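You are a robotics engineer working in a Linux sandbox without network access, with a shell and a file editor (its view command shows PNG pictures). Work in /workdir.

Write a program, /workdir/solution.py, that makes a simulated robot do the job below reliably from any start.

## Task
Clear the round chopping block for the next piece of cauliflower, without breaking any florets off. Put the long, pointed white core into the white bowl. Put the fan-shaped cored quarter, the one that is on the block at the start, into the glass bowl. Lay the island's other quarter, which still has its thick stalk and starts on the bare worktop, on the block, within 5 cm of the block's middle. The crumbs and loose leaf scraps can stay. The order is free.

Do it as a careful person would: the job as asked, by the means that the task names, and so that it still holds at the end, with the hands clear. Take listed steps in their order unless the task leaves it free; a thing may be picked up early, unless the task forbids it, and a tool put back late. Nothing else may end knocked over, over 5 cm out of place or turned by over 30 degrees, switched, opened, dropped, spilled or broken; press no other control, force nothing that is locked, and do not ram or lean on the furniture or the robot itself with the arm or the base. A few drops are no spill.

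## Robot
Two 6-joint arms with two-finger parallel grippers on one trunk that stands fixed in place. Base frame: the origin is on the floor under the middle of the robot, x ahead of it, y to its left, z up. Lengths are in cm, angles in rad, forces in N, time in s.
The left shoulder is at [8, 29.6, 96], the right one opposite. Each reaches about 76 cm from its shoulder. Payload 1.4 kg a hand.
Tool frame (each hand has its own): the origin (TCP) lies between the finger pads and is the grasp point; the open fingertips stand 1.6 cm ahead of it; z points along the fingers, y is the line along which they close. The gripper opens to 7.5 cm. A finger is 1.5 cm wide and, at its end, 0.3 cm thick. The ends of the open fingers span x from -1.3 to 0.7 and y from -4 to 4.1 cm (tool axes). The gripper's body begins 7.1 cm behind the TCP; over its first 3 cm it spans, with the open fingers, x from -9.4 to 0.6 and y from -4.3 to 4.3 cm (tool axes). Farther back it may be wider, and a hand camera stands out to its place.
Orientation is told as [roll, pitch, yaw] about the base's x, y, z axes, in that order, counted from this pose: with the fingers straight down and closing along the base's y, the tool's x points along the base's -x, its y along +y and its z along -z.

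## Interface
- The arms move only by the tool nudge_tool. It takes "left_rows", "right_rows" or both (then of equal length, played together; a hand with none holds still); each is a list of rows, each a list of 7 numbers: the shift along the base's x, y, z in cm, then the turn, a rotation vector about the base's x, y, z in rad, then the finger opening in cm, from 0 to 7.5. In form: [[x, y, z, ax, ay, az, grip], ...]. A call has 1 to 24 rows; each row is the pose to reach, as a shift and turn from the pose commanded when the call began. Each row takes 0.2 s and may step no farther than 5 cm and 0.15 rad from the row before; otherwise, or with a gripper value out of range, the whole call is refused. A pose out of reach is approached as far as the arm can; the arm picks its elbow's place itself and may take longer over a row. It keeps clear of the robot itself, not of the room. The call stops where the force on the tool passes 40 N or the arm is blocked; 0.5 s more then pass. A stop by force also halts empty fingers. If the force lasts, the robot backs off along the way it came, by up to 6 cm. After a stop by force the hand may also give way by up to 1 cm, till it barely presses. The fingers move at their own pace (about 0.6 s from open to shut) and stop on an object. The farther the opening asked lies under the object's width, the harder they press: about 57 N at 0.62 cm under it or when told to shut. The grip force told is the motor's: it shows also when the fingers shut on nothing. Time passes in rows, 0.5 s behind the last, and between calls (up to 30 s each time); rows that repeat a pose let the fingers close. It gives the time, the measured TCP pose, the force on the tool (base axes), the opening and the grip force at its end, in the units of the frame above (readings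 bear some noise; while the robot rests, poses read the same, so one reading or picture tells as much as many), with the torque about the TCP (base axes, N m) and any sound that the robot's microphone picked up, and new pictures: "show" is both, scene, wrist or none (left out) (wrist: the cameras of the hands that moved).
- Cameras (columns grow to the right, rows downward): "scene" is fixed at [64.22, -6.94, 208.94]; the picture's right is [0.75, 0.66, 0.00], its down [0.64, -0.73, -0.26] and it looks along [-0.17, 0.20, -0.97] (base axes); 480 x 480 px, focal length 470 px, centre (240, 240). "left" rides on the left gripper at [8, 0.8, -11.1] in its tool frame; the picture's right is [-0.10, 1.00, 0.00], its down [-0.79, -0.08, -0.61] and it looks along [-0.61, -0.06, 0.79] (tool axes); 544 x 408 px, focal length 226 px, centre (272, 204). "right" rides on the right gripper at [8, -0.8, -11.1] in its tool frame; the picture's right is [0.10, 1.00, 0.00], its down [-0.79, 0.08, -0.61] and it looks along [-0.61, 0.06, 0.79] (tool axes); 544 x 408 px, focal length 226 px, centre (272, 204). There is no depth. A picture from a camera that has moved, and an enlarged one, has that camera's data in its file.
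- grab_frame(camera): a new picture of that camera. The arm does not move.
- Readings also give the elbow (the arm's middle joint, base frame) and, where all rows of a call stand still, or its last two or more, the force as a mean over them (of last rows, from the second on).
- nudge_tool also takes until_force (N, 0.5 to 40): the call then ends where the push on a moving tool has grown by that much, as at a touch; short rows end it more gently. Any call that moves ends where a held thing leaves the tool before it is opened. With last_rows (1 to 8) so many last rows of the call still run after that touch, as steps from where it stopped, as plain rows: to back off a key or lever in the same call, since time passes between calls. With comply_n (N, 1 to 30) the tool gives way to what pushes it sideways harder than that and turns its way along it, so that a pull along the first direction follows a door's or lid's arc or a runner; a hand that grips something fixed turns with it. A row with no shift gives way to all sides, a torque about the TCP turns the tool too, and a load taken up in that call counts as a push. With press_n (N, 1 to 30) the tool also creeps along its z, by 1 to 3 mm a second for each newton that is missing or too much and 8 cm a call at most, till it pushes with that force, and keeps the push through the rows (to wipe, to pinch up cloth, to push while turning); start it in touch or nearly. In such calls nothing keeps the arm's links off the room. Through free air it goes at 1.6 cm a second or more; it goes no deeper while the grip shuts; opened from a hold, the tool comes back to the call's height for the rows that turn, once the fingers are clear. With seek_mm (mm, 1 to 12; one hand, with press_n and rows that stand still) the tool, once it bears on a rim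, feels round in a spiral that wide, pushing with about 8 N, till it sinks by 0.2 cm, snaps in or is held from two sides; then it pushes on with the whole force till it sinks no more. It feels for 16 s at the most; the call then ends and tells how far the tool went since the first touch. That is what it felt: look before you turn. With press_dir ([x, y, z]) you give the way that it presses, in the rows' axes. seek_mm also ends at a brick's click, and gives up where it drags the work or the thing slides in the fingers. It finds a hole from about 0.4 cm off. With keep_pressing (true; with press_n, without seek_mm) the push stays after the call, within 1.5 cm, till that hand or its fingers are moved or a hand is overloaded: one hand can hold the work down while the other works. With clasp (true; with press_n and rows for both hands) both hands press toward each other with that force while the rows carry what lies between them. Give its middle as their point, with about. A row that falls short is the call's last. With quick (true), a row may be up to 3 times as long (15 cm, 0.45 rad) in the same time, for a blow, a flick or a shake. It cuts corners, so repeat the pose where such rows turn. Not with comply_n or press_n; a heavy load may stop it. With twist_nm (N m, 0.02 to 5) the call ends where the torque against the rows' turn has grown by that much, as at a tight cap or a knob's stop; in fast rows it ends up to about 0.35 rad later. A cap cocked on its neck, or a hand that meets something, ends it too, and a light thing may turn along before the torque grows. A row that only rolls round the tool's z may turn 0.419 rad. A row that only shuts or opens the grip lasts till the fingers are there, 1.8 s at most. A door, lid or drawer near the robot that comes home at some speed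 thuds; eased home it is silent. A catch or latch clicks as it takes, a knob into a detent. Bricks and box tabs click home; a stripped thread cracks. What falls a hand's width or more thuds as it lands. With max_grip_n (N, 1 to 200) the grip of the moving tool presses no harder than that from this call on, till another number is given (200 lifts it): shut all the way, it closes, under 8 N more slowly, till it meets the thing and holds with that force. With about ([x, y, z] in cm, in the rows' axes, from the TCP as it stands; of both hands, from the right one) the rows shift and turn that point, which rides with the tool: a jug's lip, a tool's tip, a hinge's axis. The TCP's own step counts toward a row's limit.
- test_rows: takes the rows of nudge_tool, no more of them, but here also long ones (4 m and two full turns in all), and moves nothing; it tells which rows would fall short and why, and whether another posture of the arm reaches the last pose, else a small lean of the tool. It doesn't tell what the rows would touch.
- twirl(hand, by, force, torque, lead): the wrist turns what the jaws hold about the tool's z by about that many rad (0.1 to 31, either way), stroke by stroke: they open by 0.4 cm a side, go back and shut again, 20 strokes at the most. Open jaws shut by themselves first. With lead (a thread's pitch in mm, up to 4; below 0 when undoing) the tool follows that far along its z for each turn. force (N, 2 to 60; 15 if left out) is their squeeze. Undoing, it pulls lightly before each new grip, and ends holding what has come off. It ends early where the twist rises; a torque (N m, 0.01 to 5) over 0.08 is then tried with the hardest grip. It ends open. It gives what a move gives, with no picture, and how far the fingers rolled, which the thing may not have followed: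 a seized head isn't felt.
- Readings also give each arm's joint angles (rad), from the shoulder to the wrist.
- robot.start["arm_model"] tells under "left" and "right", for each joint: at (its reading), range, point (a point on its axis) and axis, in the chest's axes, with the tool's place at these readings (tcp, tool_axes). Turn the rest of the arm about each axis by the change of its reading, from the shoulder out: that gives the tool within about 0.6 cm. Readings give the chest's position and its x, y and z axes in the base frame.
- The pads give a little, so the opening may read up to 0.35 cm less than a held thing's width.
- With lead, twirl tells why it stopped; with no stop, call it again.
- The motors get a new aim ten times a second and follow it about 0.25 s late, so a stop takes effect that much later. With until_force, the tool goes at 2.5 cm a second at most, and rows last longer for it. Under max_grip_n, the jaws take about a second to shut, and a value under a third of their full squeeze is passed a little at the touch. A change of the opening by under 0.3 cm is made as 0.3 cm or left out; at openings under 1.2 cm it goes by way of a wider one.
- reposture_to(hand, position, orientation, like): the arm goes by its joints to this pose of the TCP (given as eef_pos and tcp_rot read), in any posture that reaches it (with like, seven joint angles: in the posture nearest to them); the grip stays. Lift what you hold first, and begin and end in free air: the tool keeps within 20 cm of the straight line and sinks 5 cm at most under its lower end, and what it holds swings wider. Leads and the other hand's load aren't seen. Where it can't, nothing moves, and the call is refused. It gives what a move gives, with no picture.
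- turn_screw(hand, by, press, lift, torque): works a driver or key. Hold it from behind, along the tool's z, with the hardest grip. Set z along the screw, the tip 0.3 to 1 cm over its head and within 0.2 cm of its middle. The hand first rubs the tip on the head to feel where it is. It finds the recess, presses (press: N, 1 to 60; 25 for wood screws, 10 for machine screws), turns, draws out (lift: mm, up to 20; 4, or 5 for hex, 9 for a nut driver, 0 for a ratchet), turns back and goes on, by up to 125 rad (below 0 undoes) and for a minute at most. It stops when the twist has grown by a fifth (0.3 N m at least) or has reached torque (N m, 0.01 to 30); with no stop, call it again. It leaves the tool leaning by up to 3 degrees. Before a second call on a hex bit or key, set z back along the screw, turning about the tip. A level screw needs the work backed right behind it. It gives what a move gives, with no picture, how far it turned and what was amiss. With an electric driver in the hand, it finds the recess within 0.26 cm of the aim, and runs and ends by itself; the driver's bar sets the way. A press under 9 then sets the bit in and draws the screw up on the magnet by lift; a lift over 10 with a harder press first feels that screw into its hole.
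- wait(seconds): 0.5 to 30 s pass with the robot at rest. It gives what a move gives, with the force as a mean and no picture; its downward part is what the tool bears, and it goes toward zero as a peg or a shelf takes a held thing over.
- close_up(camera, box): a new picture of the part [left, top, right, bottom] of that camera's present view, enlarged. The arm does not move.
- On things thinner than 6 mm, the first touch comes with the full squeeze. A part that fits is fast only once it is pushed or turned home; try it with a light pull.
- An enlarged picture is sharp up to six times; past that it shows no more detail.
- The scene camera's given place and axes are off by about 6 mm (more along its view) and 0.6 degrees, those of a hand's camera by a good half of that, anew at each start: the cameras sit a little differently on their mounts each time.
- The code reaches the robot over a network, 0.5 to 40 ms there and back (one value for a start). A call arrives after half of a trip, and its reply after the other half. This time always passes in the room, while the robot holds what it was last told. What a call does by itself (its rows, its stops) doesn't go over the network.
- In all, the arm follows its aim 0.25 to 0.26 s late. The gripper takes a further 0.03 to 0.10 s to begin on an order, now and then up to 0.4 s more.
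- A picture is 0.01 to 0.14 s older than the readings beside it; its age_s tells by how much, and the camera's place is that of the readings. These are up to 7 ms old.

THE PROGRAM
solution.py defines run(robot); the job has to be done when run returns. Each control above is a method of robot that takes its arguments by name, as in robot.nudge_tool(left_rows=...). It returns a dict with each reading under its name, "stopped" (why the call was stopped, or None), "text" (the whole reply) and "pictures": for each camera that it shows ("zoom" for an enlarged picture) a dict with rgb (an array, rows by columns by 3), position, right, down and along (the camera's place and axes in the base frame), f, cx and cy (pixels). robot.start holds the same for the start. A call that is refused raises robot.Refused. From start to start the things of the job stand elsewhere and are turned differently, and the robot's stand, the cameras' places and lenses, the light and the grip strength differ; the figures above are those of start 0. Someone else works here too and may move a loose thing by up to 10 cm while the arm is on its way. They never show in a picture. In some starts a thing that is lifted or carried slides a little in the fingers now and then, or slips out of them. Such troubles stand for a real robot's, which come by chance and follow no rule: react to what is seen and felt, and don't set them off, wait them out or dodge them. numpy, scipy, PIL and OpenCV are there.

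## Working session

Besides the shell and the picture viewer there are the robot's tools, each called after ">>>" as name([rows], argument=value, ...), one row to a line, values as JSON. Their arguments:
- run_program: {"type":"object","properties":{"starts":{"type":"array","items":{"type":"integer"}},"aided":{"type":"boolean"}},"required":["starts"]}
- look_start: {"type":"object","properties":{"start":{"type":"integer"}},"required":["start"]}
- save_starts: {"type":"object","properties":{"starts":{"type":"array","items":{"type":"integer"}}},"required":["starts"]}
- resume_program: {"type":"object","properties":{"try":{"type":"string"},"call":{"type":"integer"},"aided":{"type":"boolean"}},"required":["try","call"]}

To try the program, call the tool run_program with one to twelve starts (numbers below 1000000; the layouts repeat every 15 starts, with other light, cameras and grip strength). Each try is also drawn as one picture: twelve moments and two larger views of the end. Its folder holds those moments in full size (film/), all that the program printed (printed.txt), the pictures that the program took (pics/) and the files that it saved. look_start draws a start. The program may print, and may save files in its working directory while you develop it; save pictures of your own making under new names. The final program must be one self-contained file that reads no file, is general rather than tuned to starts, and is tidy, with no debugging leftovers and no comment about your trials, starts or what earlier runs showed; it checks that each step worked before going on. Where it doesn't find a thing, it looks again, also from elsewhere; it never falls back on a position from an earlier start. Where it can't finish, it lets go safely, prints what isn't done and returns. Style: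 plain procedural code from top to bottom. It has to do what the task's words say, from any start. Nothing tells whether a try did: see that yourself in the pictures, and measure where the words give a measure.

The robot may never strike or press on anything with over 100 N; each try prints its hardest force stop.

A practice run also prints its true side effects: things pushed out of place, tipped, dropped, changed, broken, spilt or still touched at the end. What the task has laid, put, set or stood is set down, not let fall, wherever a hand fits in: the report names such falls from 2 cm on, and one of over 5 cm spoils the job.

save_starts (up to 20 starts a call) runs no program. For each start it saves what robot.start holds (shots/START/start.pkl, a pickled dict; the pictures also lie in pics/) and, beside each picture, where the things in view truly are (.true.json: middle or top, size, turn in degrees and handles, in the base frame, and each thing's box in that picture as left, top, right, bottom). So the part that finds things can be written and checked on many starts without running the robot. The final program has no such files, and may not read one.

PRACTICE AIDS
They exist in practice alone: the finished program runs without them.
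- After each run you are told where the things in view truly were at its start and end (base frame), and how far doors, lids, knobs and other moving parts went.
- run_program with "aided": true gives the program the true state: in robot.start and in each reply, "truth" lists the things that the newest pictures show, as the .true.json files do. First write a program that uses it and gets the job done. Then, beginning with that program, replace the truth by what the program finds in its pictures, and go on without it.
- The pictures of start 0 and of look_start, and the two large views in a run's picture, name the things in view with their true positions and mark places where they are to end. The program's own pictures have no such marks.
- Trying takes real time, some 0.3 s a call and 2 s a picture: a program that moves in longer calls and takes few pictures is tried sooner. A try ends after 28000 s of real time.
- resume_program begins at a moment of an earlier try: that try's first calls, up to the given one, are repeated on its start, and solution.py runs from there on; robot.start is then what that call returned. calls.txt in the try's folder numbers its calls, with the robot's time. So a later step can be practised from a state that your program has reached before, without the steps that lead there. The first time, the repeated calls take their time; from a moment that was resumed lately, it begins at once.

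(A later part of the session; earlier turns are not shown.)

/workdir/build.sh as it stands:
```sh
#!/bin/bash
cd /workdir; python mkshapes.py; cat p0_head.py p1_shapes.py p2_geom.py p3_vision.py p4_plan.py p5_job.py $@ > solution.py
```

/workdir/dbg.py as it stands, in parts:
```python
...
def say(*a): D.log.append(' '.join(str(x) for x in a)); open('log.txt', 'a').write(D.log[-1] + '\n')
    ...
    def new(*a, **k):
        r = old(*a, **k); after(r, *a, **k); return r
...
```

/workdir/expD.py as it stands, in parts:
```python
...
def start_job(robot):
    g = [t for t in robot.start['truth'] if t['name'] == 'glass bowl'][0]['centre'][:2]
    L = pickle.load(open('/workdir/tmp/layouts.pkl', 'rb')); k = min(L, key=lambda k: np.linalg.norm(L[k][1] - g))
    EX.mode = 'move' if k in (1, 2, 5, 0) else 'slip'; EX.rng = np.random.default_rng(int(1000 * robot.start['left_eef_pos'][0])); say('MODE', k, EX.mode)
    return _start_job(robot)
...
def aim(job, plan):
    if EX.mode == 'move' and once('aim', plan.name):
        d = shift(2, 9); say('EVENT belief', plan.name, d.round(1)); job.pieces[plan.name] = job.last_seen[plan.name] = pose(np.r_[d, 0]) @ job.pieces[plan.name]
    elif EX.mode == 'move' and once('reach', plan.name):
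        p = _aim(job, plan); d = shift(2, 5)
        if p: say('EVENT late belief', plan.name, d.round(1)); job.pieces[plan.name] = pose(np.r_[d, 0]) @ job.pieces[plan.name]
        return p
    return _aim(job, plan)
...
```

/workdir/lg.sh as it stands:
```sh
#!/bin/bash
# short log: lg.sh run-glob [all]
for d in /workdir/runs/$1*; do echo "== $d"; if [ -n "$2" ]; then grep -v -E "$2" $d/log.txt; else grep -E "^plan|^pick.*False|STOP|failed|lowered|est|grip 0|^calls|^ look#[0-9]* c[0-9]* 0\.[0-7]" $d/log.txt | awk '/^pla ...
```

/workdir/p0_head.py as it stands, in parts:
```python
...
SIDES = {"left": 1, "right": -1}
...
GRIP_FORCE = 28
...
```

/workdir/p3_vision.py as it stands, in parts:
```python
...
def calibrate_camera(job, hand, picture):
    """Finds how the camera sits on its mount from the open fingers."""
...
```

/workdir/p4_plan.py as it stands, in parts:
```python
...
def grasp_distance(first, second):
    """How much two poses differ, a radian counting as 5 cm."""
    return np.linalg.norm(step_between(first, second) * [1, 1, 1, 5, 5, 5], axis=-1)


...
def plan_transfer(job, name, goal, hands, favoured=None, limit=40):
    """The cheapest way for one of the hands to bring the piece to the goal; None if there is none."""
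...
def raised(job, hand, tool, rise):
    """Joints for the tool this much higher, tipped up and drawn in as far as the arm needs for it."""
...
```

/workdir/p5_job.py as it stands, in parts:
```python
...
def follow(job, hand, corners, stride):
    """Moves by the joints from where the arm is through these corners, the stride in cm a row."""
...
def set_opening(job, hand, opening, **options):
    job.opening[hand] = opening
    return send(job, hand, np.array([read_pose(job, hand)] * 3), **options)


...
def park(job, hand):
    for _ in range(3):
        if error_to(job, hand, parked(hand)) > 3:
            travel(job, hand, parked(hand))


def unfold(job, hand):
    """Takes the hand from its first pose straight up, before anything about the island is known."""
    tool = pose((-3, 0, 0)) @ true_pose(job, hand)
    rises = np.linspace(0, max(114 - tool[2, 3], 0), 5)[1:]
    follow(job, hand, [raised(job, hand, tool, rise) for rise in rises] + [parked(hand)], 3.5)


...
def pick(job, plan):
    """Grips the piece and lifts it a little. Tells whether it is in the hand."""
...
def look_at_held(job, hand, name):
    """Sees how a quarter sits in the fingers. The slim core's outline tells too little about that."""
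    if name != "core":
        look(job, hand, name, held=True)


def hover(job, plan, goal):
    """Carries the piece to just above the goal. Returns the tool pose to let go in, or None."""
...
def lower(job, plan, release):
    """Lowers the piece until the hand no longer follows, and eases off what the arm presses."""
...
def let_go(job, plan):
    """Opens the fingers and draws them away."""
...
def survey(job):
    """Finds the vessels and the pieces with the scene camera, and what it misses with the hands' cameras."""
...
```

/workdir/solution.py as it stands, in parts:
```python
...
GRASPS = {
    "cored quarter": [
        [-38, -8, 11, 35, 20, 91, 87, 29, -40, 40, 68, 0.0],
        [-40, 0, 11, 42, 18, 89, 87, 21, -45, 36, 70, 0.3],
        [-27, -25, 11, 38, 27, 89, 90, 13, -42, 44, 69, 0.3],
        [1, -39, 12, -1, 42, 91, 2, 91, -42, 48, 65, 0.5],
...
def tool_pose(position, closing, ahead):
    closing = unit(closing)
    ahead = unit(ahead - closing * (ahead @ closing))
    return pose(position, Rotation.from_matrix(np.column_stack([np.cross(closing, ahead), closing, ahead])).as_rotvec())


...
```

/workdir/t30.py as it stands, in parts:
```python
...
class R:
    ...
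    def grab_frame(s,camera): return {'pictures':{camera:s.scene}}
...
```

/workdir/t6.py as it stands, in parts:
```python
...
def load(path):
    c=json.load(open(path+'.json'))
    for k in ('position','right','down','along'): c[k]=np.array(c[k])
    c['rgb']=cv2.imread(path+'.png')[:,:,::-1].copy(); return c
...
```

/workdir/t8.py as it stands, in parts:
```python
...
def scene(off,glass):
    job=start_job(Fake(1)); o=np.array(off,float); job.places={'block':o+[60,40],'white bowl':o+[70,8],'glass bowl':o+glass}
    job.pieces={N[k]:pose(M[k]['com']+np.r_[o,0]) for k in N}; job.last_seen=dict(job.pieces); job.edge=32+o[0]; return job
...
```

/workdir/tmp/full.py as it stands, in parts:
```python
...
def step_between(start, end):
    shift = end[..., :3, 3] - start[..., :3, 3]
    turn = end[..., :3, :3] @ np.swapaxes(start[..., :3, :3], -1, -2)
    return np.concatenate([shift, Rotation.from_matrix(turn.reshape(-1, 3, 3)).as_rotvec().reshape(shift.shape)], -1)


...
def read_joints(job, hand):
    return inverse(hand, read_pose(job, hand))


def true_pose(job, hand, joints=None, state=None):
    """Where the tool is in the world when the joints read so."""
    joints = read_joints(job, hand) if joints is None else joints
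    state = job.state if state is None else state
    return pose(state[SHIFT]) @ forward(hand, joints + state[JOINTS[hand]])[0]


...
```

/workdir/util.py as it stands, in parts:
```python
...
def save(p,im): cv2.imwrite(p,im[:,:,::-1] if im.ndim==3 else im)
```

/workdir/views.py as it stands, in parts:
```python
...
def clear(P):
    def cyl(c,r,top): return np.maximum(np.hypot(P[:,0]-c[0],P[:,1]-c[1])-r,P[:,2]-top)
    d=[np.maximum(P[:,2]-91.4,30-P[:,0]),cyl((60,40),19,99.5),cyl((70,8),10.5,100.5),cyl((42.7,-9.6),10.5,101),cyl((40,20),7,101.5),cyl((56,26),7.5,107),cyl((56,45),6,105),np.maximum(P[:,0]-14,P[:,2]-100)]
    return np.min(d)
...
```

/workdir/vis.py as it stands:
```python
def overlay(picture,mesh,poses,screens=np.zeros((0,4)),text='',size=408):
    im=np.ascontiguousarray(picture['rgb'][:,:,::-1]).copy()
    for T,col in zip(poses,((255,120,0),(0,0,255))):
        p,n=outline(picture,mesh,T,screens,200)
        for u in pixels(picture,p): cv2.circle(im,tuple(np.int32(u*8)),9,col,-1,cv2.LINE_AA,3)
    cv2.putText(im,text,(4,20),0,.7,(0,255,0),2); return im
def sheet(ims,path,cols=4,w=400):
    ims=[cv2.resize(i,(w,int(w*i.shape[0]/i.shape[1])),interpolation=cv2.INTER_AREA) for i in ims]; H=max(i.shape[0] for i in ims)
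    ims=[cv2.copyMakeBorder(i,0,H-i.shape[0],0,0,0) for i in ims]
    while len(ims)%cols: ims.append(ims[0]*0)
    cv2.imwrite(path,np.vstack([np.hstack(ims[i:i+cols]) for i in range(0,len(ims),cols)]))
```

```bash
cd /workdir && for s in 157 158 159; do ./lg.sh 035_start$s 'vessels|match|look' | cut -c1-130; done
```

```text
== /workdir/runs/035_start157
MODE 7 slip
 fingers 0.75 [-0.24 0.03 -0.02 0. 0. 0. ]
 fingers 0.68 [-0.24 0.03 -0.02 0.66 -0.1 0.09]
survey c7 ['cored quarter', 'stalk quarter', 'core'] set()
plan cored quarter left 3.5/2.4 g[-13 -37 14] z[ 0.71 0.55 -0.43] y[0.16 0.47 0.87] rel z 97.6 tilt 36
plan cored quarter left 2.0/2.4 g[-13 -37 14] z[ 0.71 0.56 -0.43] y[0.16 0.46 0.87] rel z 97.6 tilt 36
 grip 0 c27 w6.72 F26.7 dz 0.0
pick c30 True
EVENT slip [ 56.5 20.2 111.1] 1 19
 grip 7.5 c34 w7.5 F0.0 dz 111.7
 grip 0 c35 w0.0 F36.0 dz 0.0
 travel failed c35 err 32.7 [-0.49 0.65 0.77 1.02 1.01 0.63] [-0.88 0.59 0.68 1.16 0.08 0.78]
 grip 0 c36 w0.0 F36.3 dz 0.0
placed c36 [ 57.7 24.3 111.4]
 grip 7.5 c37 w7.5 F0.0 dz 112.9
survey c46 ['cored quarter', 'stalk quarter', 'core'] set()
plan cored quarter left 3.5/2.4 g[-13 -37 14] z[ 0.73 0.53 -0.42] y[0.18 0.45 0.87] rel z 97.5 tilt 35
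plan cored quarter left 2.0/2.4 g[-13 -37 14] z[ 0.73 0.54 -0.42] y[0.17 0.45 0.88] rel z 97.6 tilt 36
 grip 0 c63 w6.66 F25.1 dz 0.0
pick c65 True
 lowered c79 off [-0.1 -0.2 -0. ] com [44.8 -7.9 97.6] F [-9.2, 8.8, -6.0]
 est [44.9 -5.9 99.3] T[45.3, -5.6, 99.1] y29 t37
placed c80 [44.8 -7.9 97.6]
 grip 7.5 c81 w7.5 F0.0 dz -0.1
survey c90 ['cored quarter', 'stalk quarter', 'core'] {'cored quarter'}
plan core left 3.3/2.1 g[-10 -13 8] z[ 0.46 -0. -0.89] y[ 0.89 -0. 0.46] rel z 99.3 tilt 80
plan core left 1.8/2.1 g[-10 -13 8] z[ 0.46 -0. -0.89] y[ 0.89 -0.01 0.46] rel z 99.3 tilt 63
 touched c109 lag 2.8 over plan [0.49 0.27 0.08] F [0.3, 1.1, 9.9]
 grip 0 c110 w3.24 F24.1 dz 0.0
pick c113 True
EVENT slip [ 67.6 26.1 110.4] 12 24
 grip 7.5 c116 w7.5 F0.1 dz 10.0
 grip 0 c117 w0.0 F33.9 dz 0.0
 travel failed c117 err 20.3 [-0.12 0.71 0.68 0.77 -0. 1.05] [-0.35 0.81 0.76 0.24 -0.03 0.35]
 grip 0 c118 w0.0 F33.1 dz 0.0
placed c118 [ 69.1 27.2 110. ]
 grip 6.0 c119 w6.0 F0.1 dz 10.0
survey c127 ['cored quarter', 'stalk quarter', 'core'] {'cored quarter'}
plan core left 8.1/4.0 g[-13 -1 10] z[ 0.7 -0.39 -0.6 ] y[0.72 0.41 0.56] rel z 98.5 tilt 48
plan relay None
plan push None
plan core left 6.8/4.1 g[-13 -1 9] z[ 0.7 -0.39 -0.6 ] y[0.72 0.41 0.56] rel z 98.5 tilt 47
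 touched c150 lag 2.2 over plan [ 1.16 -0.39 1.37] F [3.9, -0.6, 7.5]
 grip 0 c151 w3.09 F25.7 dz 0.0
pick c154 True
 lowered c166 off [ 0.7 -0.1 -0.1] com [72.1 6.4 98.5] F [3.3, -1.2, 0.6]
 est [68.7 8.1 98.6] T[68.1, 8.0, 97.9] y165 t37
placed c167 [72.1 6.4 98.5]
 grip 6.0 c168 w6.0 F0.0 dz -0.7
survey c176 ['cored quarter', 'stalk quarter', 'core'] {'core', 'cored quarter'}
plan stalk quarter left 2.1/1.5 g[ 3 -27 19] z[ 0.74 0.26 -0.62] y[0.37 0.61 0.7 ] rel z 102.6 tilt 3
plan stalk quarter left 0.6/1.5 g[ 3 -27 19] z[ 0.74 0.25 -0.62] y[0.37 0.62 0.69] rel z 102.6 tilt 3
 grip 0 c193 w6.75 F27.0 dz 0.0
pick c195 True
EVENT slip [ 60. 34.6 107.6] 17 19
 grip 7.5 c199 w7.5 F0.0 dz 8.3
 grip 0 c200 w6.96 F26.4 dz 0.0
 travel failed c200 err 2.2 [-0.03 0.39 1.26 0.61 0.21 0.98] [0.02 0.4 1.3 0.54 0.17 1.03]
 grip 0 c201 w6.9 F28.3 dz 0.0
placed c206 [ 61.9 39.5 105.7]
 grip 7.5 c207 w7.47 F0.0 dz 11.5
survey c214 ['cored quarter', 'stalk quarter', 'core'] {'core', 'cored quarter'}
calls 214
== /workdir/runs/035_start158
MODE 8 slip
 fingers 0.74 [ 0.01 -0.58 -0.19 0. 0. 0. ]
 fingers 0.58 [ 0.01 -0.58 -0.19 0. 0. 0. ]
survey c6 ['cored quarter', 'stalk quarter', 'core'] set()
plan cored quarter left 3.4/2.5 g[-27 -25 11] z[ 0.83 0.32 -0.45] y[0.38 0.26 0.89] rel z 98.0 tilt 35
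plan cored quarter left 1.9/2.6 g[-27 -25 11] z[ 0.9 0.13 -0.41] y[0.37 0.25 0.89] rel z 98.0 tilt 36
 grip 0 c25 w6.97 F28.3 dz 0.0
pick c28 True
EVENT slip [ 54.9 21.5 109.9] 1 20
 grip 7.5 c32 w7.5 F0.1 dz 111.3
 grip 0 c33 w0.0 F33.7 dz 0.0
 travel failed c33 err 33.3 [-0.42 0.09 1.75 0.08 0.53 1.11] [-0.84 0.59 0.65 1.18 -0.14 0.99]
 grip 0 c34 w0.0 F33.4 dz 0.0
placed c34 [ 58.4 24. 110.8]
 grip 7.5 c35 w7.5 F0.1 dz 111.8
survey c43 ['cored quarter', 'stalk quarter', 'core'] set()
plan cored quarter left 3.4/2.6 g[-27 -25 11] z[ 0.88 0.21 -0.42] y[0.36 0.29 0.89] rel z 98.0 tilt 36
plan cored quarter left 1.9/2.5 g[-27 -25 11] z[ 0.8 0.4 -0.45] y[0.36 0.29 0.89] rel z 98.0 tilt 35
 grip 0 c60 w7.01 F24.6 dz 0.0
pick c63 True
 lowered c77 off [-0.5 -0.7 -0. ] com [44.6 -9.3 98. ] F [-6.2, 4.6, -3.8]
 est [ 45.5 -8.1 100.2] T[45.9, -7.6, 100.1] y35 t35
placed c78 [44.6 -9.3 98. ]
 grip 7.5 c79 w7.5 F0.0 dz -0.0
survey c88 ['cored quarter', 'stalk quarter', 'core'] {'cored quarter'}
plan core left 2.7/2.1 g[ -8 -14 8] z[ 0.35 0.15 -0.93] y[ 0.94 -0.01 0.35] rel z 99.1 tilt 65
plan core left 1.2/2.1 g[ -8 -14 8] z[ 0.35 0.14 -0.93] y[ 0.94 -0.02 0.35] rel z 99.2 tilt 65
 touched c113 lag 2.5 over plan [0.43 0.25 0.28] F [2.3, -0.9, 10.2]
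 grip 0 c114 w3.23 F24.2 dz 0.0
pick c117 True
EVENT slip [ 66.7 26.8 110.7] 11 23
 grip 7.5 c120 w7.5 F0.0 dz 9.2
 grip 0 c121 w0.0 F32.9 dz 0.0
 travel failed c121 err 21.2 [-0.12 0.71 0.63 0.84 0.06 1. ] [-0.35 0.78 0.76 0.28 -0.05 0.32]
 grip 0 c122 w0.0 F33.4 dz 0.0
placed c122 [ 68. 28. 109.7]
 grip 6.0 c123 w5.95 F0.0 dz 9.3
survey c129 ['cored quarter', 'stalk quarter', 'core'] {'cored quarter'}
plan core left 7.1/2.4 g[-13 -10 10] z[ 0.56 -0.47 -0.68] y[0.81 0.16 0.56] rel z 98.8 tilt 58
plan relay None
plan push None
plan core left 5.7/2.5 g[-13 -10 10] z[ 0.56 -0.47 -0.68] y[0.81 0.15 0.56] rel z 98.8 tilt 56
 touched c151 lag 2.9 over plan [ 1.37 -0. 0.93] F [5.2, 0.1, 6.6]
 grip 0 c152 w3.29 F23.7 dz 0.0
pick c154 True
 lowered c170 off [ 0.2 0.1 -0.9] com [71. 7. 97.9] F [-3.7, 0.3, -1.6]
 est [68.5 8.5 97.5] T[68.7, 8.1, 97.8] y175 t51
placed c171 [71. 7. 97.9]
 grip 6.0 c172 w6.02 F0.2 dz -0.0
survey c179 ['cored quarter', 'stalk quarter', 'core'] {'core', 'cored quarter'}
plan stalk quarter left 2.1/1.5 g[ 3 -27 19] z[ 0.74 0.26 -0.63] y[0.38 0.61 0.7 ] rel z 102.6 tilt 3
plan stalk quarter left 0.6/1.5 g[ 3 -27 19] z[ 0.73 0.26 -0.63] y[0.38 0.61 0.69] rel z 102.6 tilt 3
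 grip 0 c194 w6.67 F27.4 dz 0.0
pick c196 True
EVENT slip [ 60.1 35.4 107.4] 18 20
 grip 7.5 c200 w7.5 F0.1 dz 8.0
 grip 0 c201 w2.05 F25.8 dz 0.0
 travel failed c201 err 2.3 [-0.06 0.45 1.16 0.59 0.45 0.68] [-0.03 0.49 1.14 0.62 0.43 0.7 ]
 grip 0 c202 w2.05 F26.2 dz 0.0
 lowered c228 off [0.4 0. 0.4] com [ 61.5 39.8 103.5] F [-1.6, -2.0, -2.1]
 est [ 60. 40.2 107.1] T[60.0, 40.7, 106.3] y-94 t5
placed c229 [ 61.5 39.8 103.5]
 grip 7.5 c230 w7.49 F0.1 dz 0.4
survey c236 ['cored quarter', 'stalk quarter', 'core'] {'core', 'cored quarter'}
calls 236
== /workdir/runs/035_start159
MODE 9 slip
 fingers 0.72 [0.06 0.06 0.36 0. 0. 0. ]
 fingers 0.68 [ 0.06 0.06 0.36 -0.1 -0.05 0.11]
survey c6 ['cored quarter', 'stalk quarter', 'core'] set()
plan cored quarter left 3.4/2.4 g[-13 -37 14] z[ 0.69 0.56 -0.46] y[0.19 0.47 0.86] rel z 97.6 tilt 36
plan cored quarter left 1.9/2.4 g[-13 -37 14] z[ 0.69 0.56 -0.46] y[0.19 0.47 0.86] rel z 97.6 tilt 36
 grip 0 c22 w6.75 F25.0 dz 0.0
pick c25 True
EVENT slip [ 55.1 17.8 111.1] 3 22
 grip 7.5 c29 w7.5 F0.0 dz 111.5
 grip 0 c30 w0.0 F31.4 dz 0.0
 travel failed c30 err 30.1 [-0.52 0.62 0.78 1.01 0.89 0.6 ] [-0.82 0.56 0.75 1.05 -0.06 0.91]
 grip 0 c31 w0.0 F31.4 dz 0.0
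placed c31 [ 57. 21.4 111.1]
 grip 7.5 c32 w7.5 F0.1 dz 112.6
survey c40 ['cored quarter', 'stalk quarter', 'core'] set()
plan cored quarter left 3.2/1.6 g[ 1 -39 12] z[ 0.68 0.47 -0.56] y[-0.44 0.87 0.19] rel z 97.3 tilt 51
plan cored quarter left 1.7/1.6 g[ 1 -39 12] z[ 0.68 0.48 -0.56] y[-0.45 0.87 0.2 ] rel z 97.3 tilt 51
 grip 0 c58 w6.39 F25.9 dz 0.0
pick c61 True
 lowered c76 off [ 0.4 -0.5 -0.2] com [46.3 -8.5 97.3] F [0.5, -0.7, -1.4]
 est [48.5 -5.4 98.2] T[49.0, -5.8, 97.9] y17 t47
placed c77 [46.3 -8.5 97.3]
 grip 7.5 c78 w7.47 F0.1 dz 0.0
survey c87 ['cored quarter', 'stalk quarter', 'core'] {'cored quarter'}
plan core left 2.8/2.1 g[ -9 -16 8] z[ 0.34 0.29 -0.89] y[ 0.94 -0.01 0.35] rel z 99.3 tilt 73
plan core left 1.3/2.1 g[ -9 -16 8] z[ 0.34 0.29 -0.89] y[ 0.94 -0.01 0.35] rel z 99.3 tilt 73
 touched c106 lag 2.2 over plan [ 0.15 0.19 -0.27] F [2.7, -1.5, 9.2]
 grip 0 c107 w3.24 F24.4 dz 0.0
pick c110 True
EVENT slip [ 68. 7.3 112.6] 23 24
 grip 7.5 c113 w7.5 F0.2 dz 11.6
 grip 0 c114 w0.0 F27.0 dz 0.0
 travel failed c114 err 1.5 [-0.36 0.84 0.54 0.49 0.06 0.35] [-0.35 0.77 0.76 0.3 0.01 0.35]
 grip 0 c115 w0.0 F26.8 dz 0.0
placed c115 [ 69.5 7.7 110.7]
 grip 6.0 c116 w6.03 F0.1 dz 11.5
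survey c122 ['cored quarter', 'stalk quarter', 'core'] {'cored quarter', 'core'}
plan stalk quarter left 2.1/1.5 g[ 3 -27 19] z[ 0.73 0.25 -0.64] y[0.38 0.63 0.68] rel z 102.6 tilt 2
plan stalk quarter left 0.6/1.5 g[ 3 -27 19] z[ 0.73 0.25 -0.63] y[0.38 0.63 0.68] rel z 102.6 tilt 2
 grip 0 c138 w6.75 F25.5 dz 0.0
pick c140 True
EVENT slip [ 50.6 23.1 107.3] 9 19
 grip 7.5 c144 w7.5 F0.1 dz 6.5
 grip 0 c145 w6.75 F24.4 dz 0.0
 travel failed c145 err 15.9 [-0.34 0.24 1.39 0.8 0.46 0.61] [0.03 0.36 1.33 0.53 0.14 0.99]
 grip 0 c146 w6.69 F23.6 dz 0.0
 lowered c160 off [0.6 0.3 0.9] com [ 60.3 39.5 103.7] F [0.4, 0.6, -2.0]
 est [ 60.1 40.1 107.2] T[58.9, 40.6, 105.9] y-79 t23
placed c161 [ 60.3 39.5 103.7]
 grip 7.5 c162 w7.47 F0.1 dz -0.3
survey c168 ['cored quarter', 'stalk quarter', 'core'] {'cored quarter', 'core'}
calls 168
```

```bash
cd /workdir && python -c "
from PIL import Image
d='runs/035_start152/pics/'
ims=[Image.open(d+n).convert('RGB').resize((544,408)) for n in ['005_zoom.png','031_left.png','035_left.png','050_zoom.png','056_left.png','061_left.png']]
W=Image.new('RGB',(544*3,408*2))
for i,m in enumerate(ims): W.paste(m,(544*(i%3),408*(i//3)))
W.save('tmp/m152.png')"; cat runs/035_start152/printed.txt | head
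```

```text
Not done: the cored quarter was not seen in the glass bowl.
Not done: the stalk quarter was not seen on the middle of the block.
Not done: the core was not seen in the white bowl.
```

View /workdir/tmp/m152.png

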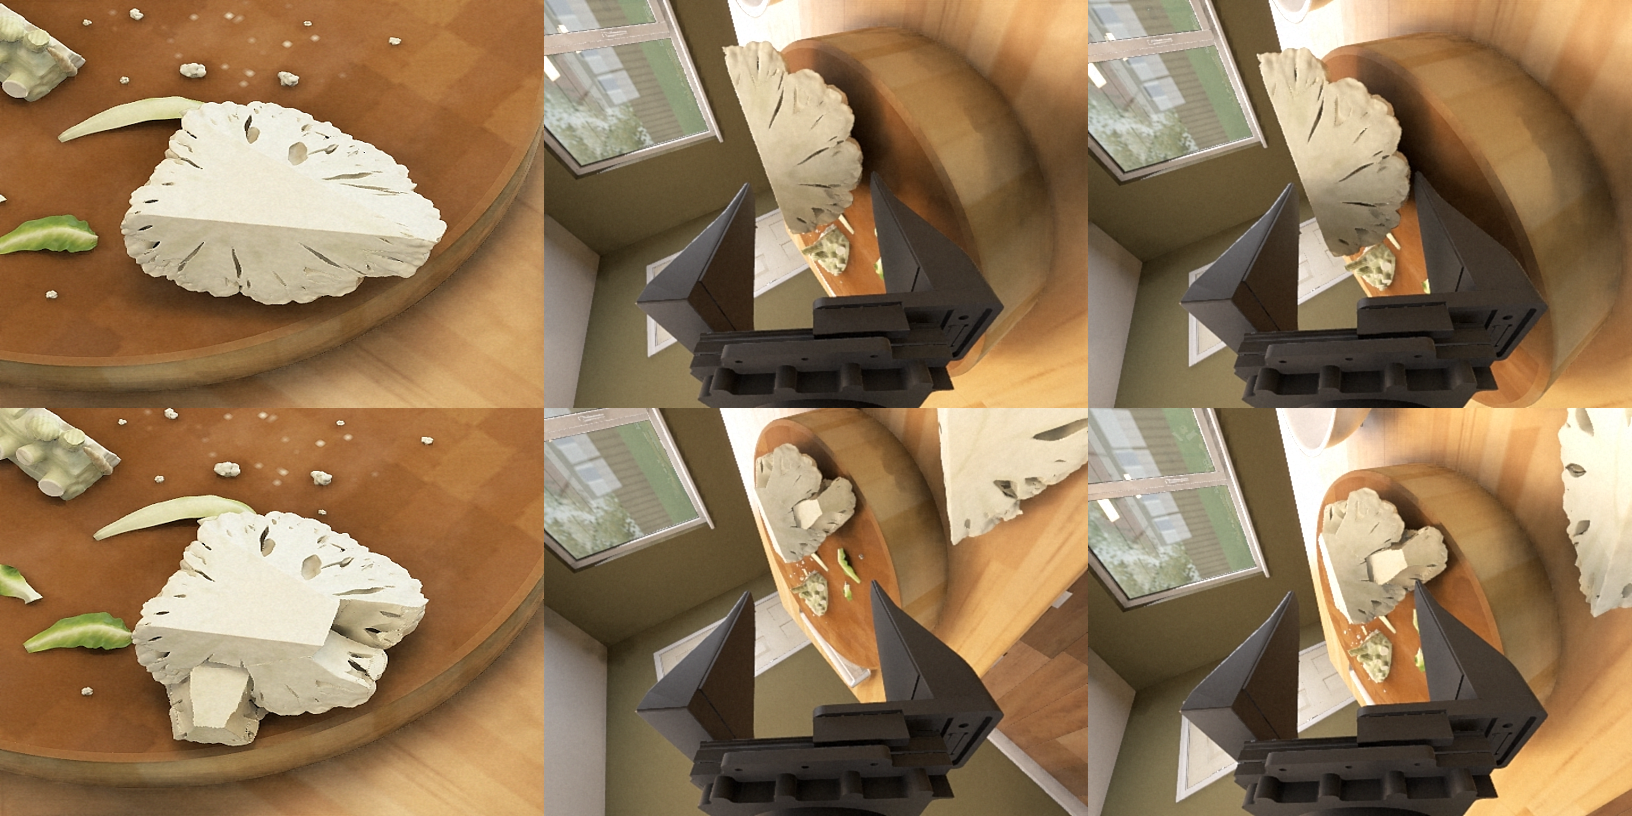

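```bash
cd /workdir && cat expQ.py; for d in runs/02[1-9]* runs/03*; do [ -f $d/log.txt ] && awk -v d=$(basename $d) '/^plan cored/{p=$5" "$6" "$7" "$8" "$3} /^ grip 0/{if(p&&!w)w=$4" "$5} /^pick/{if(p){print d,p,w,$3};p="";w=""} /^plan (core |stalk)/{p=""}' <(sed -E 's/\[ +/[/g; s/ +/ /g' $d/log.txt | sed -E 's/^ /\x20/'); done | awk '{print $2,$3,$4,$6,$NF}' | sort | uniq -c
```

```text
# EXPERIMENT
Qn = 'stalk quarter'
R1, R2 = np.array(GRASPS[Qn][:2], float)
EX = SimpleNamespace(t=0)
def quarter_grasps(job, name):
    row = R1 + EX.t * (R2 - R1); row[6:9] = R1[6:9]; row[3:6] = (R1 + min(EX.t, 1.5) * (R2 - R1))[3:6]
    tool = job.pieces[name] @ tool_pose(row[:3] / 10, row[3:6], row[6:9])
    piv = np.array([0.7, 0, -1.3])
    for angle in np.arange(-36, 25, 4):
        yield tool @ pose(piv, (0, np.radians(angle), 0)) @ pose(-piv), 7.0, 0.5 * (angle / 24) ** 2
def tq(job):
    job.robot.grab_frame(camera=D.plan.hand)
    return truth(job, Qn)
def _run(robot):
    job = start_job(robot)
    for hand in SIDES:
        calibrate_camera(job, hand, robot.start["pictures"][hand]); unfold(job, hand)
    survey(job)
    home = job.pieces[Qn].copy()
    order = [2.0, 2.6, 3.2, 2.0, 2.6, 3.8, 3.2, 2.6]
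    for t in order:
        EX.t = t; job.failed[Qn] = []
        job.places['relay'] = home[:2, 3]; job.swings['relay'] = step_between(job.pieces[Qn], home)[5]
        plan = plan_transfer(job, Qn, 'relay', list(SIDES))
        if plan is None: break
        plan = aim(job, plan)
        say('VARIANT', t)
        if plan and pick(job, plan):
            hand = plan.hand; job.places['origin'] = job.pieces.pop(Qn)[:2, 3]
            look_at_held(job, hand, Qn); a = job.in_hand; w = [job.reading[hand + '_width']]
            here = true_pose(job, hand); q0 = read_joints(job, hand)
            up = raised(job, hand, here, 2.5)
            for k in range(3): follow(job, hand, [up, q0], 4.0)
            w.append(job.reading[hand + '_width'])
            for f in (45, 16, 10):
                if w[-1] > 1: set_opening(job, hand, 0, max_grip_n=f); follow(job, hand, [up, q0], 3.0); w.append(job.reading[hand + '_width'])
            if w[-1] > 1: set_opening(job, hand, 0, max_grip_n=GRIP_FORCE); look_at_held(job, hand, Qn)
            say('RESULT', t, w, f'{grasp_distance(a, job.in_hand):.2f}', tq(job))
            if w[-1] > 1:
                release = hover(job, plan, 'relay')
                if release is not None: lower(job, plan, release)
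            job.pieces[Qn] = job.last_seen[Qn] = true_pose(job, hand) @ job.in_hand
        if plan: let_go(job, plan); park(job, plan.hand)
        survey(job)
        if Qn not in job.pieces: break
      4 1.6/2.5 g[-27 -25 quarter True
      1 1.6/2.6 g[-27 -25 quarter True
      1 1.6/2.7 g[-38 -8 quarter True
      1 1.6/2.8 g[-38 -8 quarter True
      1 1.7/1.6 g[1 -39 quarter True
      1 1.7/1.7 g[1 -39 quarter False
      1 1.7/2.3 g[-46 4 quarter True
      2 1.7/2.4 g[-13 -37 quarter True
      1 1.7/2.4 g[-46 4 quarter True
      1 1.7/2.5 g[-27 -25 quarter True
      2 1.7/2.6 g[-27 -25 quarter True
      1 1.8/2.3 g[-46 4 quarter True
      3 1.8/2.5 g[-27 -25 quarter True
      1 1.8/2.6 g[-27 -25 quarter True
      5 1.9/2.4 g[-13 -37 quarter True
      1 1.9/2.4 g[-46 4 quarter False
      2 1.9/2.4 g[-46 4 quarter True
      2 1.9/2.5 g[-27 -25 quarter True
      2 1.9/2.6 g[-27 -25 quarter True
      1 2.0/2.3 g[-46 4 quarter False
      3 2.0/2.4 g[-13 -37 quarter True
      1 2.0/2.4 g[-46 4 quarter True
      1 2.0/2.5 g[-13 -37 quarter True
      1 2.1/2.4 g[-13 -37 quarter True
      1 2.2/2.6 g[-27 -25 quarter True
      1 2.3/2.4 g[-13 -37 quarter True
      1 2.3/2.7 g[-27 -25 quarter True
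      1 4.2/2.2 g[1 -39 quarter False
```

```bash
cd /workdir && python - <<'E'
import json,glob
t=json.load(open(sorted(glob.glob('shots/*/pics/*scene.true.json'))[0]))
for x in (t if isinstance(t,list) else t.get('things',t)): print(str(x)[:200])
E
```

```text
{'name': 'cauliflower core', 'centre': [61.2, 49.8, 102.0], 'size': [11.5, 4.0, 5.6], 'yaw': 90.0, 'tilt': 0, 'foot_top_z': [99.2, 104.8], 'box': [358, 167, 396, 201]}
{'name': 'white bowl', 'centre': [75.0, 13.0, 95.9], 'size': [20.6, 20.1, 9.1], 'yaw': 90.0, 'tilt': 0, 'foot_top_z': [91.4, 100.5], 'box': [286, 285, 376, 376]}
{'name': 'cored cauliflower quarter', 'centre': [60.4, 31.8, 105.4], 'size': [7.3, 6.9, 3.3], 'yaw': 90.0, 'tilt': 0, 'foot_top_z': [103.7, 107.0], 'box': [321, 207, 351, 238]}
{'name': 'glass bowl', 'centre': [49.2, -2.5, 96.1], 'size': [21.0, 20.5, 9.4], 'yaw': 74.0, 'tilt': 0, 'foot_top_z': [91.4, 100.8], 'box': [156, 263, 247, 354]}
{'name': 'cauliflower quarter', 'centre': [45.0, 23.9, 98.4], 'size': [8.7, 5.3, 5.8], 'yaw': -90.0, 'tilt': 0, 'foot_top_z': [95.5, 101.3], 'box': [247, 204, 273, 231]}
{'name': 'chopping block', 'top': [65.0, 45.0, 99.2], 'size': [28.0, 28.0], 'yaw': 90.0}
{'name': 'cauliflower floret', 'centre': [42.3, 26.0, 94.0], 'size': [4.5, 5.1, 5.1], 'yaw': -90.0, 'tilt': 0, 'foot_top_z': [91.4, 96.5], 'box': [248, 201, 262, 210]}
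{'name': 'cauliflower floret', 'centre': [42.2, 22.4, 94.4], 'size': [4.2, 5.8, 5.6], 'yaw': -90.0, 'tilt': 0, 'foot_top_z': [91.6, 97.3], 'box': [238, 210, 254, 217]}
{'name': 'cauliflower floret', 'centre': [42.8, 21.0, 96.5], 'size': [3.8, 4.9, 5.2], 'yaw': -90.0, 'tilt': 0, 'foot_top_z': [93.9, 99.1], 'box': [236, 214, 251, 234]}
{'name': 'cauliflower floret', 'centre': [44.6, 29.4, 95.1], 'size': [6.2, 6.0, 5.1], 'yaw': -90.0, 'tilt': 0, 'foot_top_z': [92.6, 97.7], 'box': [262, 195, 282, 214]}
{'name': 'cauliflower floret', 'centre': [47.3, 26.4, 93.9], 'size': [4.7, 5.0, 5.0], 'yaw': -90.0, 'tilt': 0, 'foot_top_z': [91.4, 96.4], 'box': [271, 214, 281, 230]}
{'name': 'cauliflower floret', 'centre': [47.8, 22.6, 94.2], 'size': [4.5, 5.9, 5.7], 'yaw': -90.0, 'tilt': 0, 'foot_top_z': [91.4, 97.1], 'box': [267, 222, 276, 240]}
{'name': 'cauliflower floret', 'centre': [47.6, 21.4, 96.4], 'size': [3.9, 4.9, 5.3], 'yaw': -90.0, 'tilt': 0, 'foot_top_z': [93.8, 99.1], 'box': [250, 225, 270, 241]}
{'name': 'cauliflower leaf', 'centre': [47.7, 20.2, 96.7], 'size': [2.7, 4.2, 7.2], 'yaw': -90.0, 'tilt': 0, 'foot_top_z': [93.1, 100.3], 'box': [249, 230, 267, 243]}
{'name': 'green leaf scrap', 'centre': [53.8, 37.9, 99.7], 'size': [3.5, 4.3, 0.9], 'yaw': 90.0, 'tilt': 0, 'foot_top_z': [99.2, 100.1], 'box': [320, 187, 331, 205]}
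{'name': 'small leaf scrap', 'centre': [54.2, 42.6, 99.5], 'size': [3.3, 1.9, 0.6], 'yaw': 90.0, 'tilt': 0, 'foot_top_z': [99.2, 99.8], 'box': [332, 179, 341, 189]}
```

```bash
cd /workdir && ./build.sh && python - <<'E'
import json,glob,numpy as np
import solution as S
np.set_printoptions(suppress=True,precision=1,linewidth=200)
fl={}
for f in sorted(glob.glob('shots/*/pics/*.true.json')):
    t=json.load(open(f))
    c=[x for x in t if x['name']=='cored cauliflower quarter']
    if not c: continue
    com=np.array(c[0]['centre'])-[-1.1,0.8,2.5]
    for x in t:
        if 'floret' in x['name'] and np.linalg.norm(np.array(x['centre'])-com)<9:
            fl[tuple((np.array(x['centre'])-com).round(0))]=((np.array(x['centre'])-com).round(1),x['size'],x['name'])
for k,v in fl.items(): print(v)
for row in np.array(S.GRASPS['cored quarter']):
    T=S.tool_pose(row[:3]/10,row[3:6],row[6:9]); w=row[10]/10
    y=T[:3,1]*np.sign(T[2,1])
    print(row[:3],'upper',T[:3,3]+y*w/2,'lower',T[:3,3]-y*w/2,'z',T[:3,2].round(2),'x',T[:3,0].round(2))
E
grep -l -i "floret" runs/0[23]*/printed.txt | head; ls runs | tail -5
```

```text
035_start151
035_start152
035_start157
035_start158
035_start159Traceback (most recent call last):
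  File "<stdin>", line 7, in <module>
TypeError: string indices must be integers, not 'str'
```

```bash
cd /workdir && python - <<'E'
import json,glob,numpy as np
import solution as S
np.set_printoptions(suppress=True,precision=1,linewidth=200)
fl={}
for f in sorted(glob.glob('shots/*/pics/*.true.json')):
    t=json.load(open(f))
    t=[x for x in t if isinstance(x,dict)]
    c=[x for x in t if x['name']=='cored cauliflower quarter']
    if not c: continue
    com=np.array(c[0]['centre'])-[-1.1,0.8,2.5]
    for x in t:
        if 'floret' in x['name'] and np.linalg.norm(np.array(x['centre'])-com)<9:
            fl[tuple((np.array(x['centre'])-com).round(0))]=((np.array(x['centre'])-com).round(1),x['size'],x['name'])
for k,v in fl.items(): print(v)
for row in np.array(S.GRASPS['cored quarter']):
    T=S.tool_pose(row[:3]/10,row[3:6],row[6:9]); w=row[10]/10
    y=T[:3,1]*np.sign(T[2,1])
    print(row[:3],'upper',T[:3,3]+y*w/2,'lower',T[:3,3]-y*w/2,'z',(100*T[:3,2]).round(),'x',(100*T[:3,0]).round())
E
python - <<'E'
import pickle,numpy as np
V=pickle.load(open('/workdir/runs/035_start152/views.pkl','rb'))
for i in (2,8,9,10):
    print(i,[(t['name'][:9],t['centre']) for t in V[i]['truth'] if ('floret' in t['name'] or 'cored' in t['name']) and t['centre'][0]>48])
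E
```

```text
[-38.  -8.  11.] upper [-2.6 -0.1  4.2] lower [-5.  -1.5 -2. ] z [ 87.  29. -40.] x [-35.  94.  -7.]
[-40.   0.  11.] upper [-2.5  0.6  4.2] lower [-5.5 -0.6 -2. ] z [ 87.  21. -45.] x [-27.  96.  -7.]
[-27. -25.  11.] upper [-1.4 -1.6  4.2] lower [-4.  -3.4 -2. ] z [ 90.  13. -42.] x [-23.  95. -19.]
[  1. -39.  12.] upper [ 0.1 -2.5  4.2] lower [ 0.1 -5.3 -1.8] z [  2.  91. -42.] x [-100.    1.   -2.]
[-13. -37.  14.] upper [-0.7 -2.1  4.2] lower [-1.9 -5.3 -1.4] z [ 69.  56. -46.] x [-70.  68. -22.]
[-43.  15.  13.] upper [-2.9  1.2  4.4] lower [-5.7  1.8 -1.8] z [ 83. -37. -42.] x [37. 93. -9.]
[-46.   4.  17.] upper [-2.8  0.5  4.5] lower [-6.4  0.3 -1.1] z [ 83. -15. -53.] x [-11. -99.  11.]
[-42.  15.  15.] upper [-2.5  1.1  4.4] lower [-5.9  1.9 -1.4] z [ 69. -52. -50.] x [-51. -84.  18.]
[ -5. -46.  17.] upper [-0.2 -3.2  4.4] lower [-0.8 -6.  -1. ] z [ -1.  88. -47.] x [100.  -3.  -8.]
[-40. -15.  15.] upper [-2.4 -1.   4.5] lower [-5.6 -2.  -1.5] z [ 71.  53. -47.] x [ 54. -83. -13.]
2 [('cored cau', [55.4, 26.8, 105.4]), ('cauliflow', [52.5, 28.6, 104.6]), ('cauliflow', [53.5, 27.0, 102.0]), ('cauliflow', [55.0, 23.3, 102.5]), ('cauliflow', [58.1, 21.8, 104.6]), ('cauliflow', [57.3, 30.2, 103.2]), ('cauliflow', [59.6, 24.3, 102.5]), ('cauliflow', [59.2, 28.3, 102.1])]
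8 [('cored cau', [55.4, 26.8, 105.4]), ('cauliflow', [52.5, 28.6, 104.6]), ('cauliflow', [53.5, 27.0, 102.0]), ('cauliflow', [55.0, 23.3, 102.5]), ('cauliflow', [57.3, 30.2, 103.2]), ('cauliflow', [58.1, 21.8, 104.6]), ('cauliflow', [59.2, 28.3, 102.1]), ('cauliflow', [59.6, 24.3, 102.5])]
9 [('cored cau', [54.2, 26.9, 105.2]), ('cauliflow', [51.4, 28.9, 104.4]), ('cauliflow', [50.1, 26.0, 101.1]), ('cauliflow', [53.8, 23.4, 102.4])]
10 [('cored cau', [54.2, 26.9, 105.2]), ('cauliflow', [51.4, 28.9, 104.4]), ('cauliflow', [50.1, 26.0, 101.1]), ('cauliflow', [53.8, 23.4, 102.4]), ('cauliflow', [56.3, 30.3, 103.2]), ('cauliflow', [58.3, 24.3, 102.5]), ('cauliflow', [58.1, 28.4, 102.2])]
```

```bash
cd /workdir && cat > expC.py <<'E'


# EXPERIMENT
Cn = 'cored quarter'
ROWS = list(GRASPS[Cn])
def _run(robot):
    job = start_job(robot)
    for hand in SIDES:
        calibrate_camera(job, hand, robot.start["pictures"][hand]); unfold(job, hand)
    survey(job)
    home = job.pieces[Cn].copy()
    g = [t for t in robot.start['truth'] if t['name'] == 'glass bowl'][0]['centre'][:2]
    L = pickle.load(open('/workdir/tmp/layouts.pkl', 'rb')); k = min(L, key=lambda k: np.linalg.norm(L[k][1] - g))
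    order = {2: [6, 2, 4, 0, 3], 1: [2, 4, 0, 3, 6], 7: [4, 0, 3, 2, 6], 8: [0, 3, 2, 4, 6], 9: [3, 2, 4, 6, 0], 0: [6, 4, 2, 0, 3]}[k]
    for r in order:
        GRASPS[Cn] = [ROWS[r]]; job.failed[Cn] = []
        job.places['relay'] = home[:2, 3]; job.swings['relay'] = step_between(job.pieces[Cn], home)[5]
        plan = plan_transfer(job, Cn, 'glass bowl', ['left'])
        if plan is None: continue
        plan = aim(job, plan)
        say('VARIANT', r)
        if plan and pick(job, plan):
            hand = plan.hand; job.places['origin'] = job.pieces.pop(Cn)[:2, 3]
            look_at_held(job, hand, Cn); a = job.in_hand; w = [job.reading[hand + '_width']]
            here = true_pose(job, hand); q0 = read_joints(job, hand)
            up = raised(job, hand, here, 2.5); F = []
            for f in (20, 14, 28, 36, 44, 52, 200):
                if w[-1] > 5:
                    set_opening(job, hand, 0, max_grip_n=f); follow(job, hand, [up, q0], 3.0); w.append(job.reading[hand + '_width']); F.append(job.reading[hand + '_grip_force'])
            if w[-1] > 1: set_opening(job, hand, 0, max_grip_n=GRIP_FORCE); look_at_held(job, hand, Cn)
            say('RESULT', r, w, F, f'{grasp_distance(a, job.in_hand):.2f}')
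            if w[-1] > 1:
                release = hover(job, plan, 'relay')
                if release is not None: lower(job, plan, release)
            job.pieces[Cn] = job.last_seen[Cn] = true_pose(job, hand) @ job.in_hand
        else: say('RESULT', r, 'no pick')
        if plan: let_go(job, plan); park(job, plan.hand)
        job.handled.clear(); survey(job)
        T = job.robot.grab_frame(camera='scene')['truth']; hub = np.array([t['centre'] for t in T if t['name'].startswith('cored')][0])
        d = sorted(round(float(np.linalg.norm(hub - t['centre'])), 1) for t in T if 'floret' in t['name'] and np.linalg.norm(hub - t['centre']) < 10)
        say('FLORETS', d)
        if Cn not in job.pieces or max(d) > 6.2: break
E
./build.sh dbg.py expC.py
```

```text
(no output)
```

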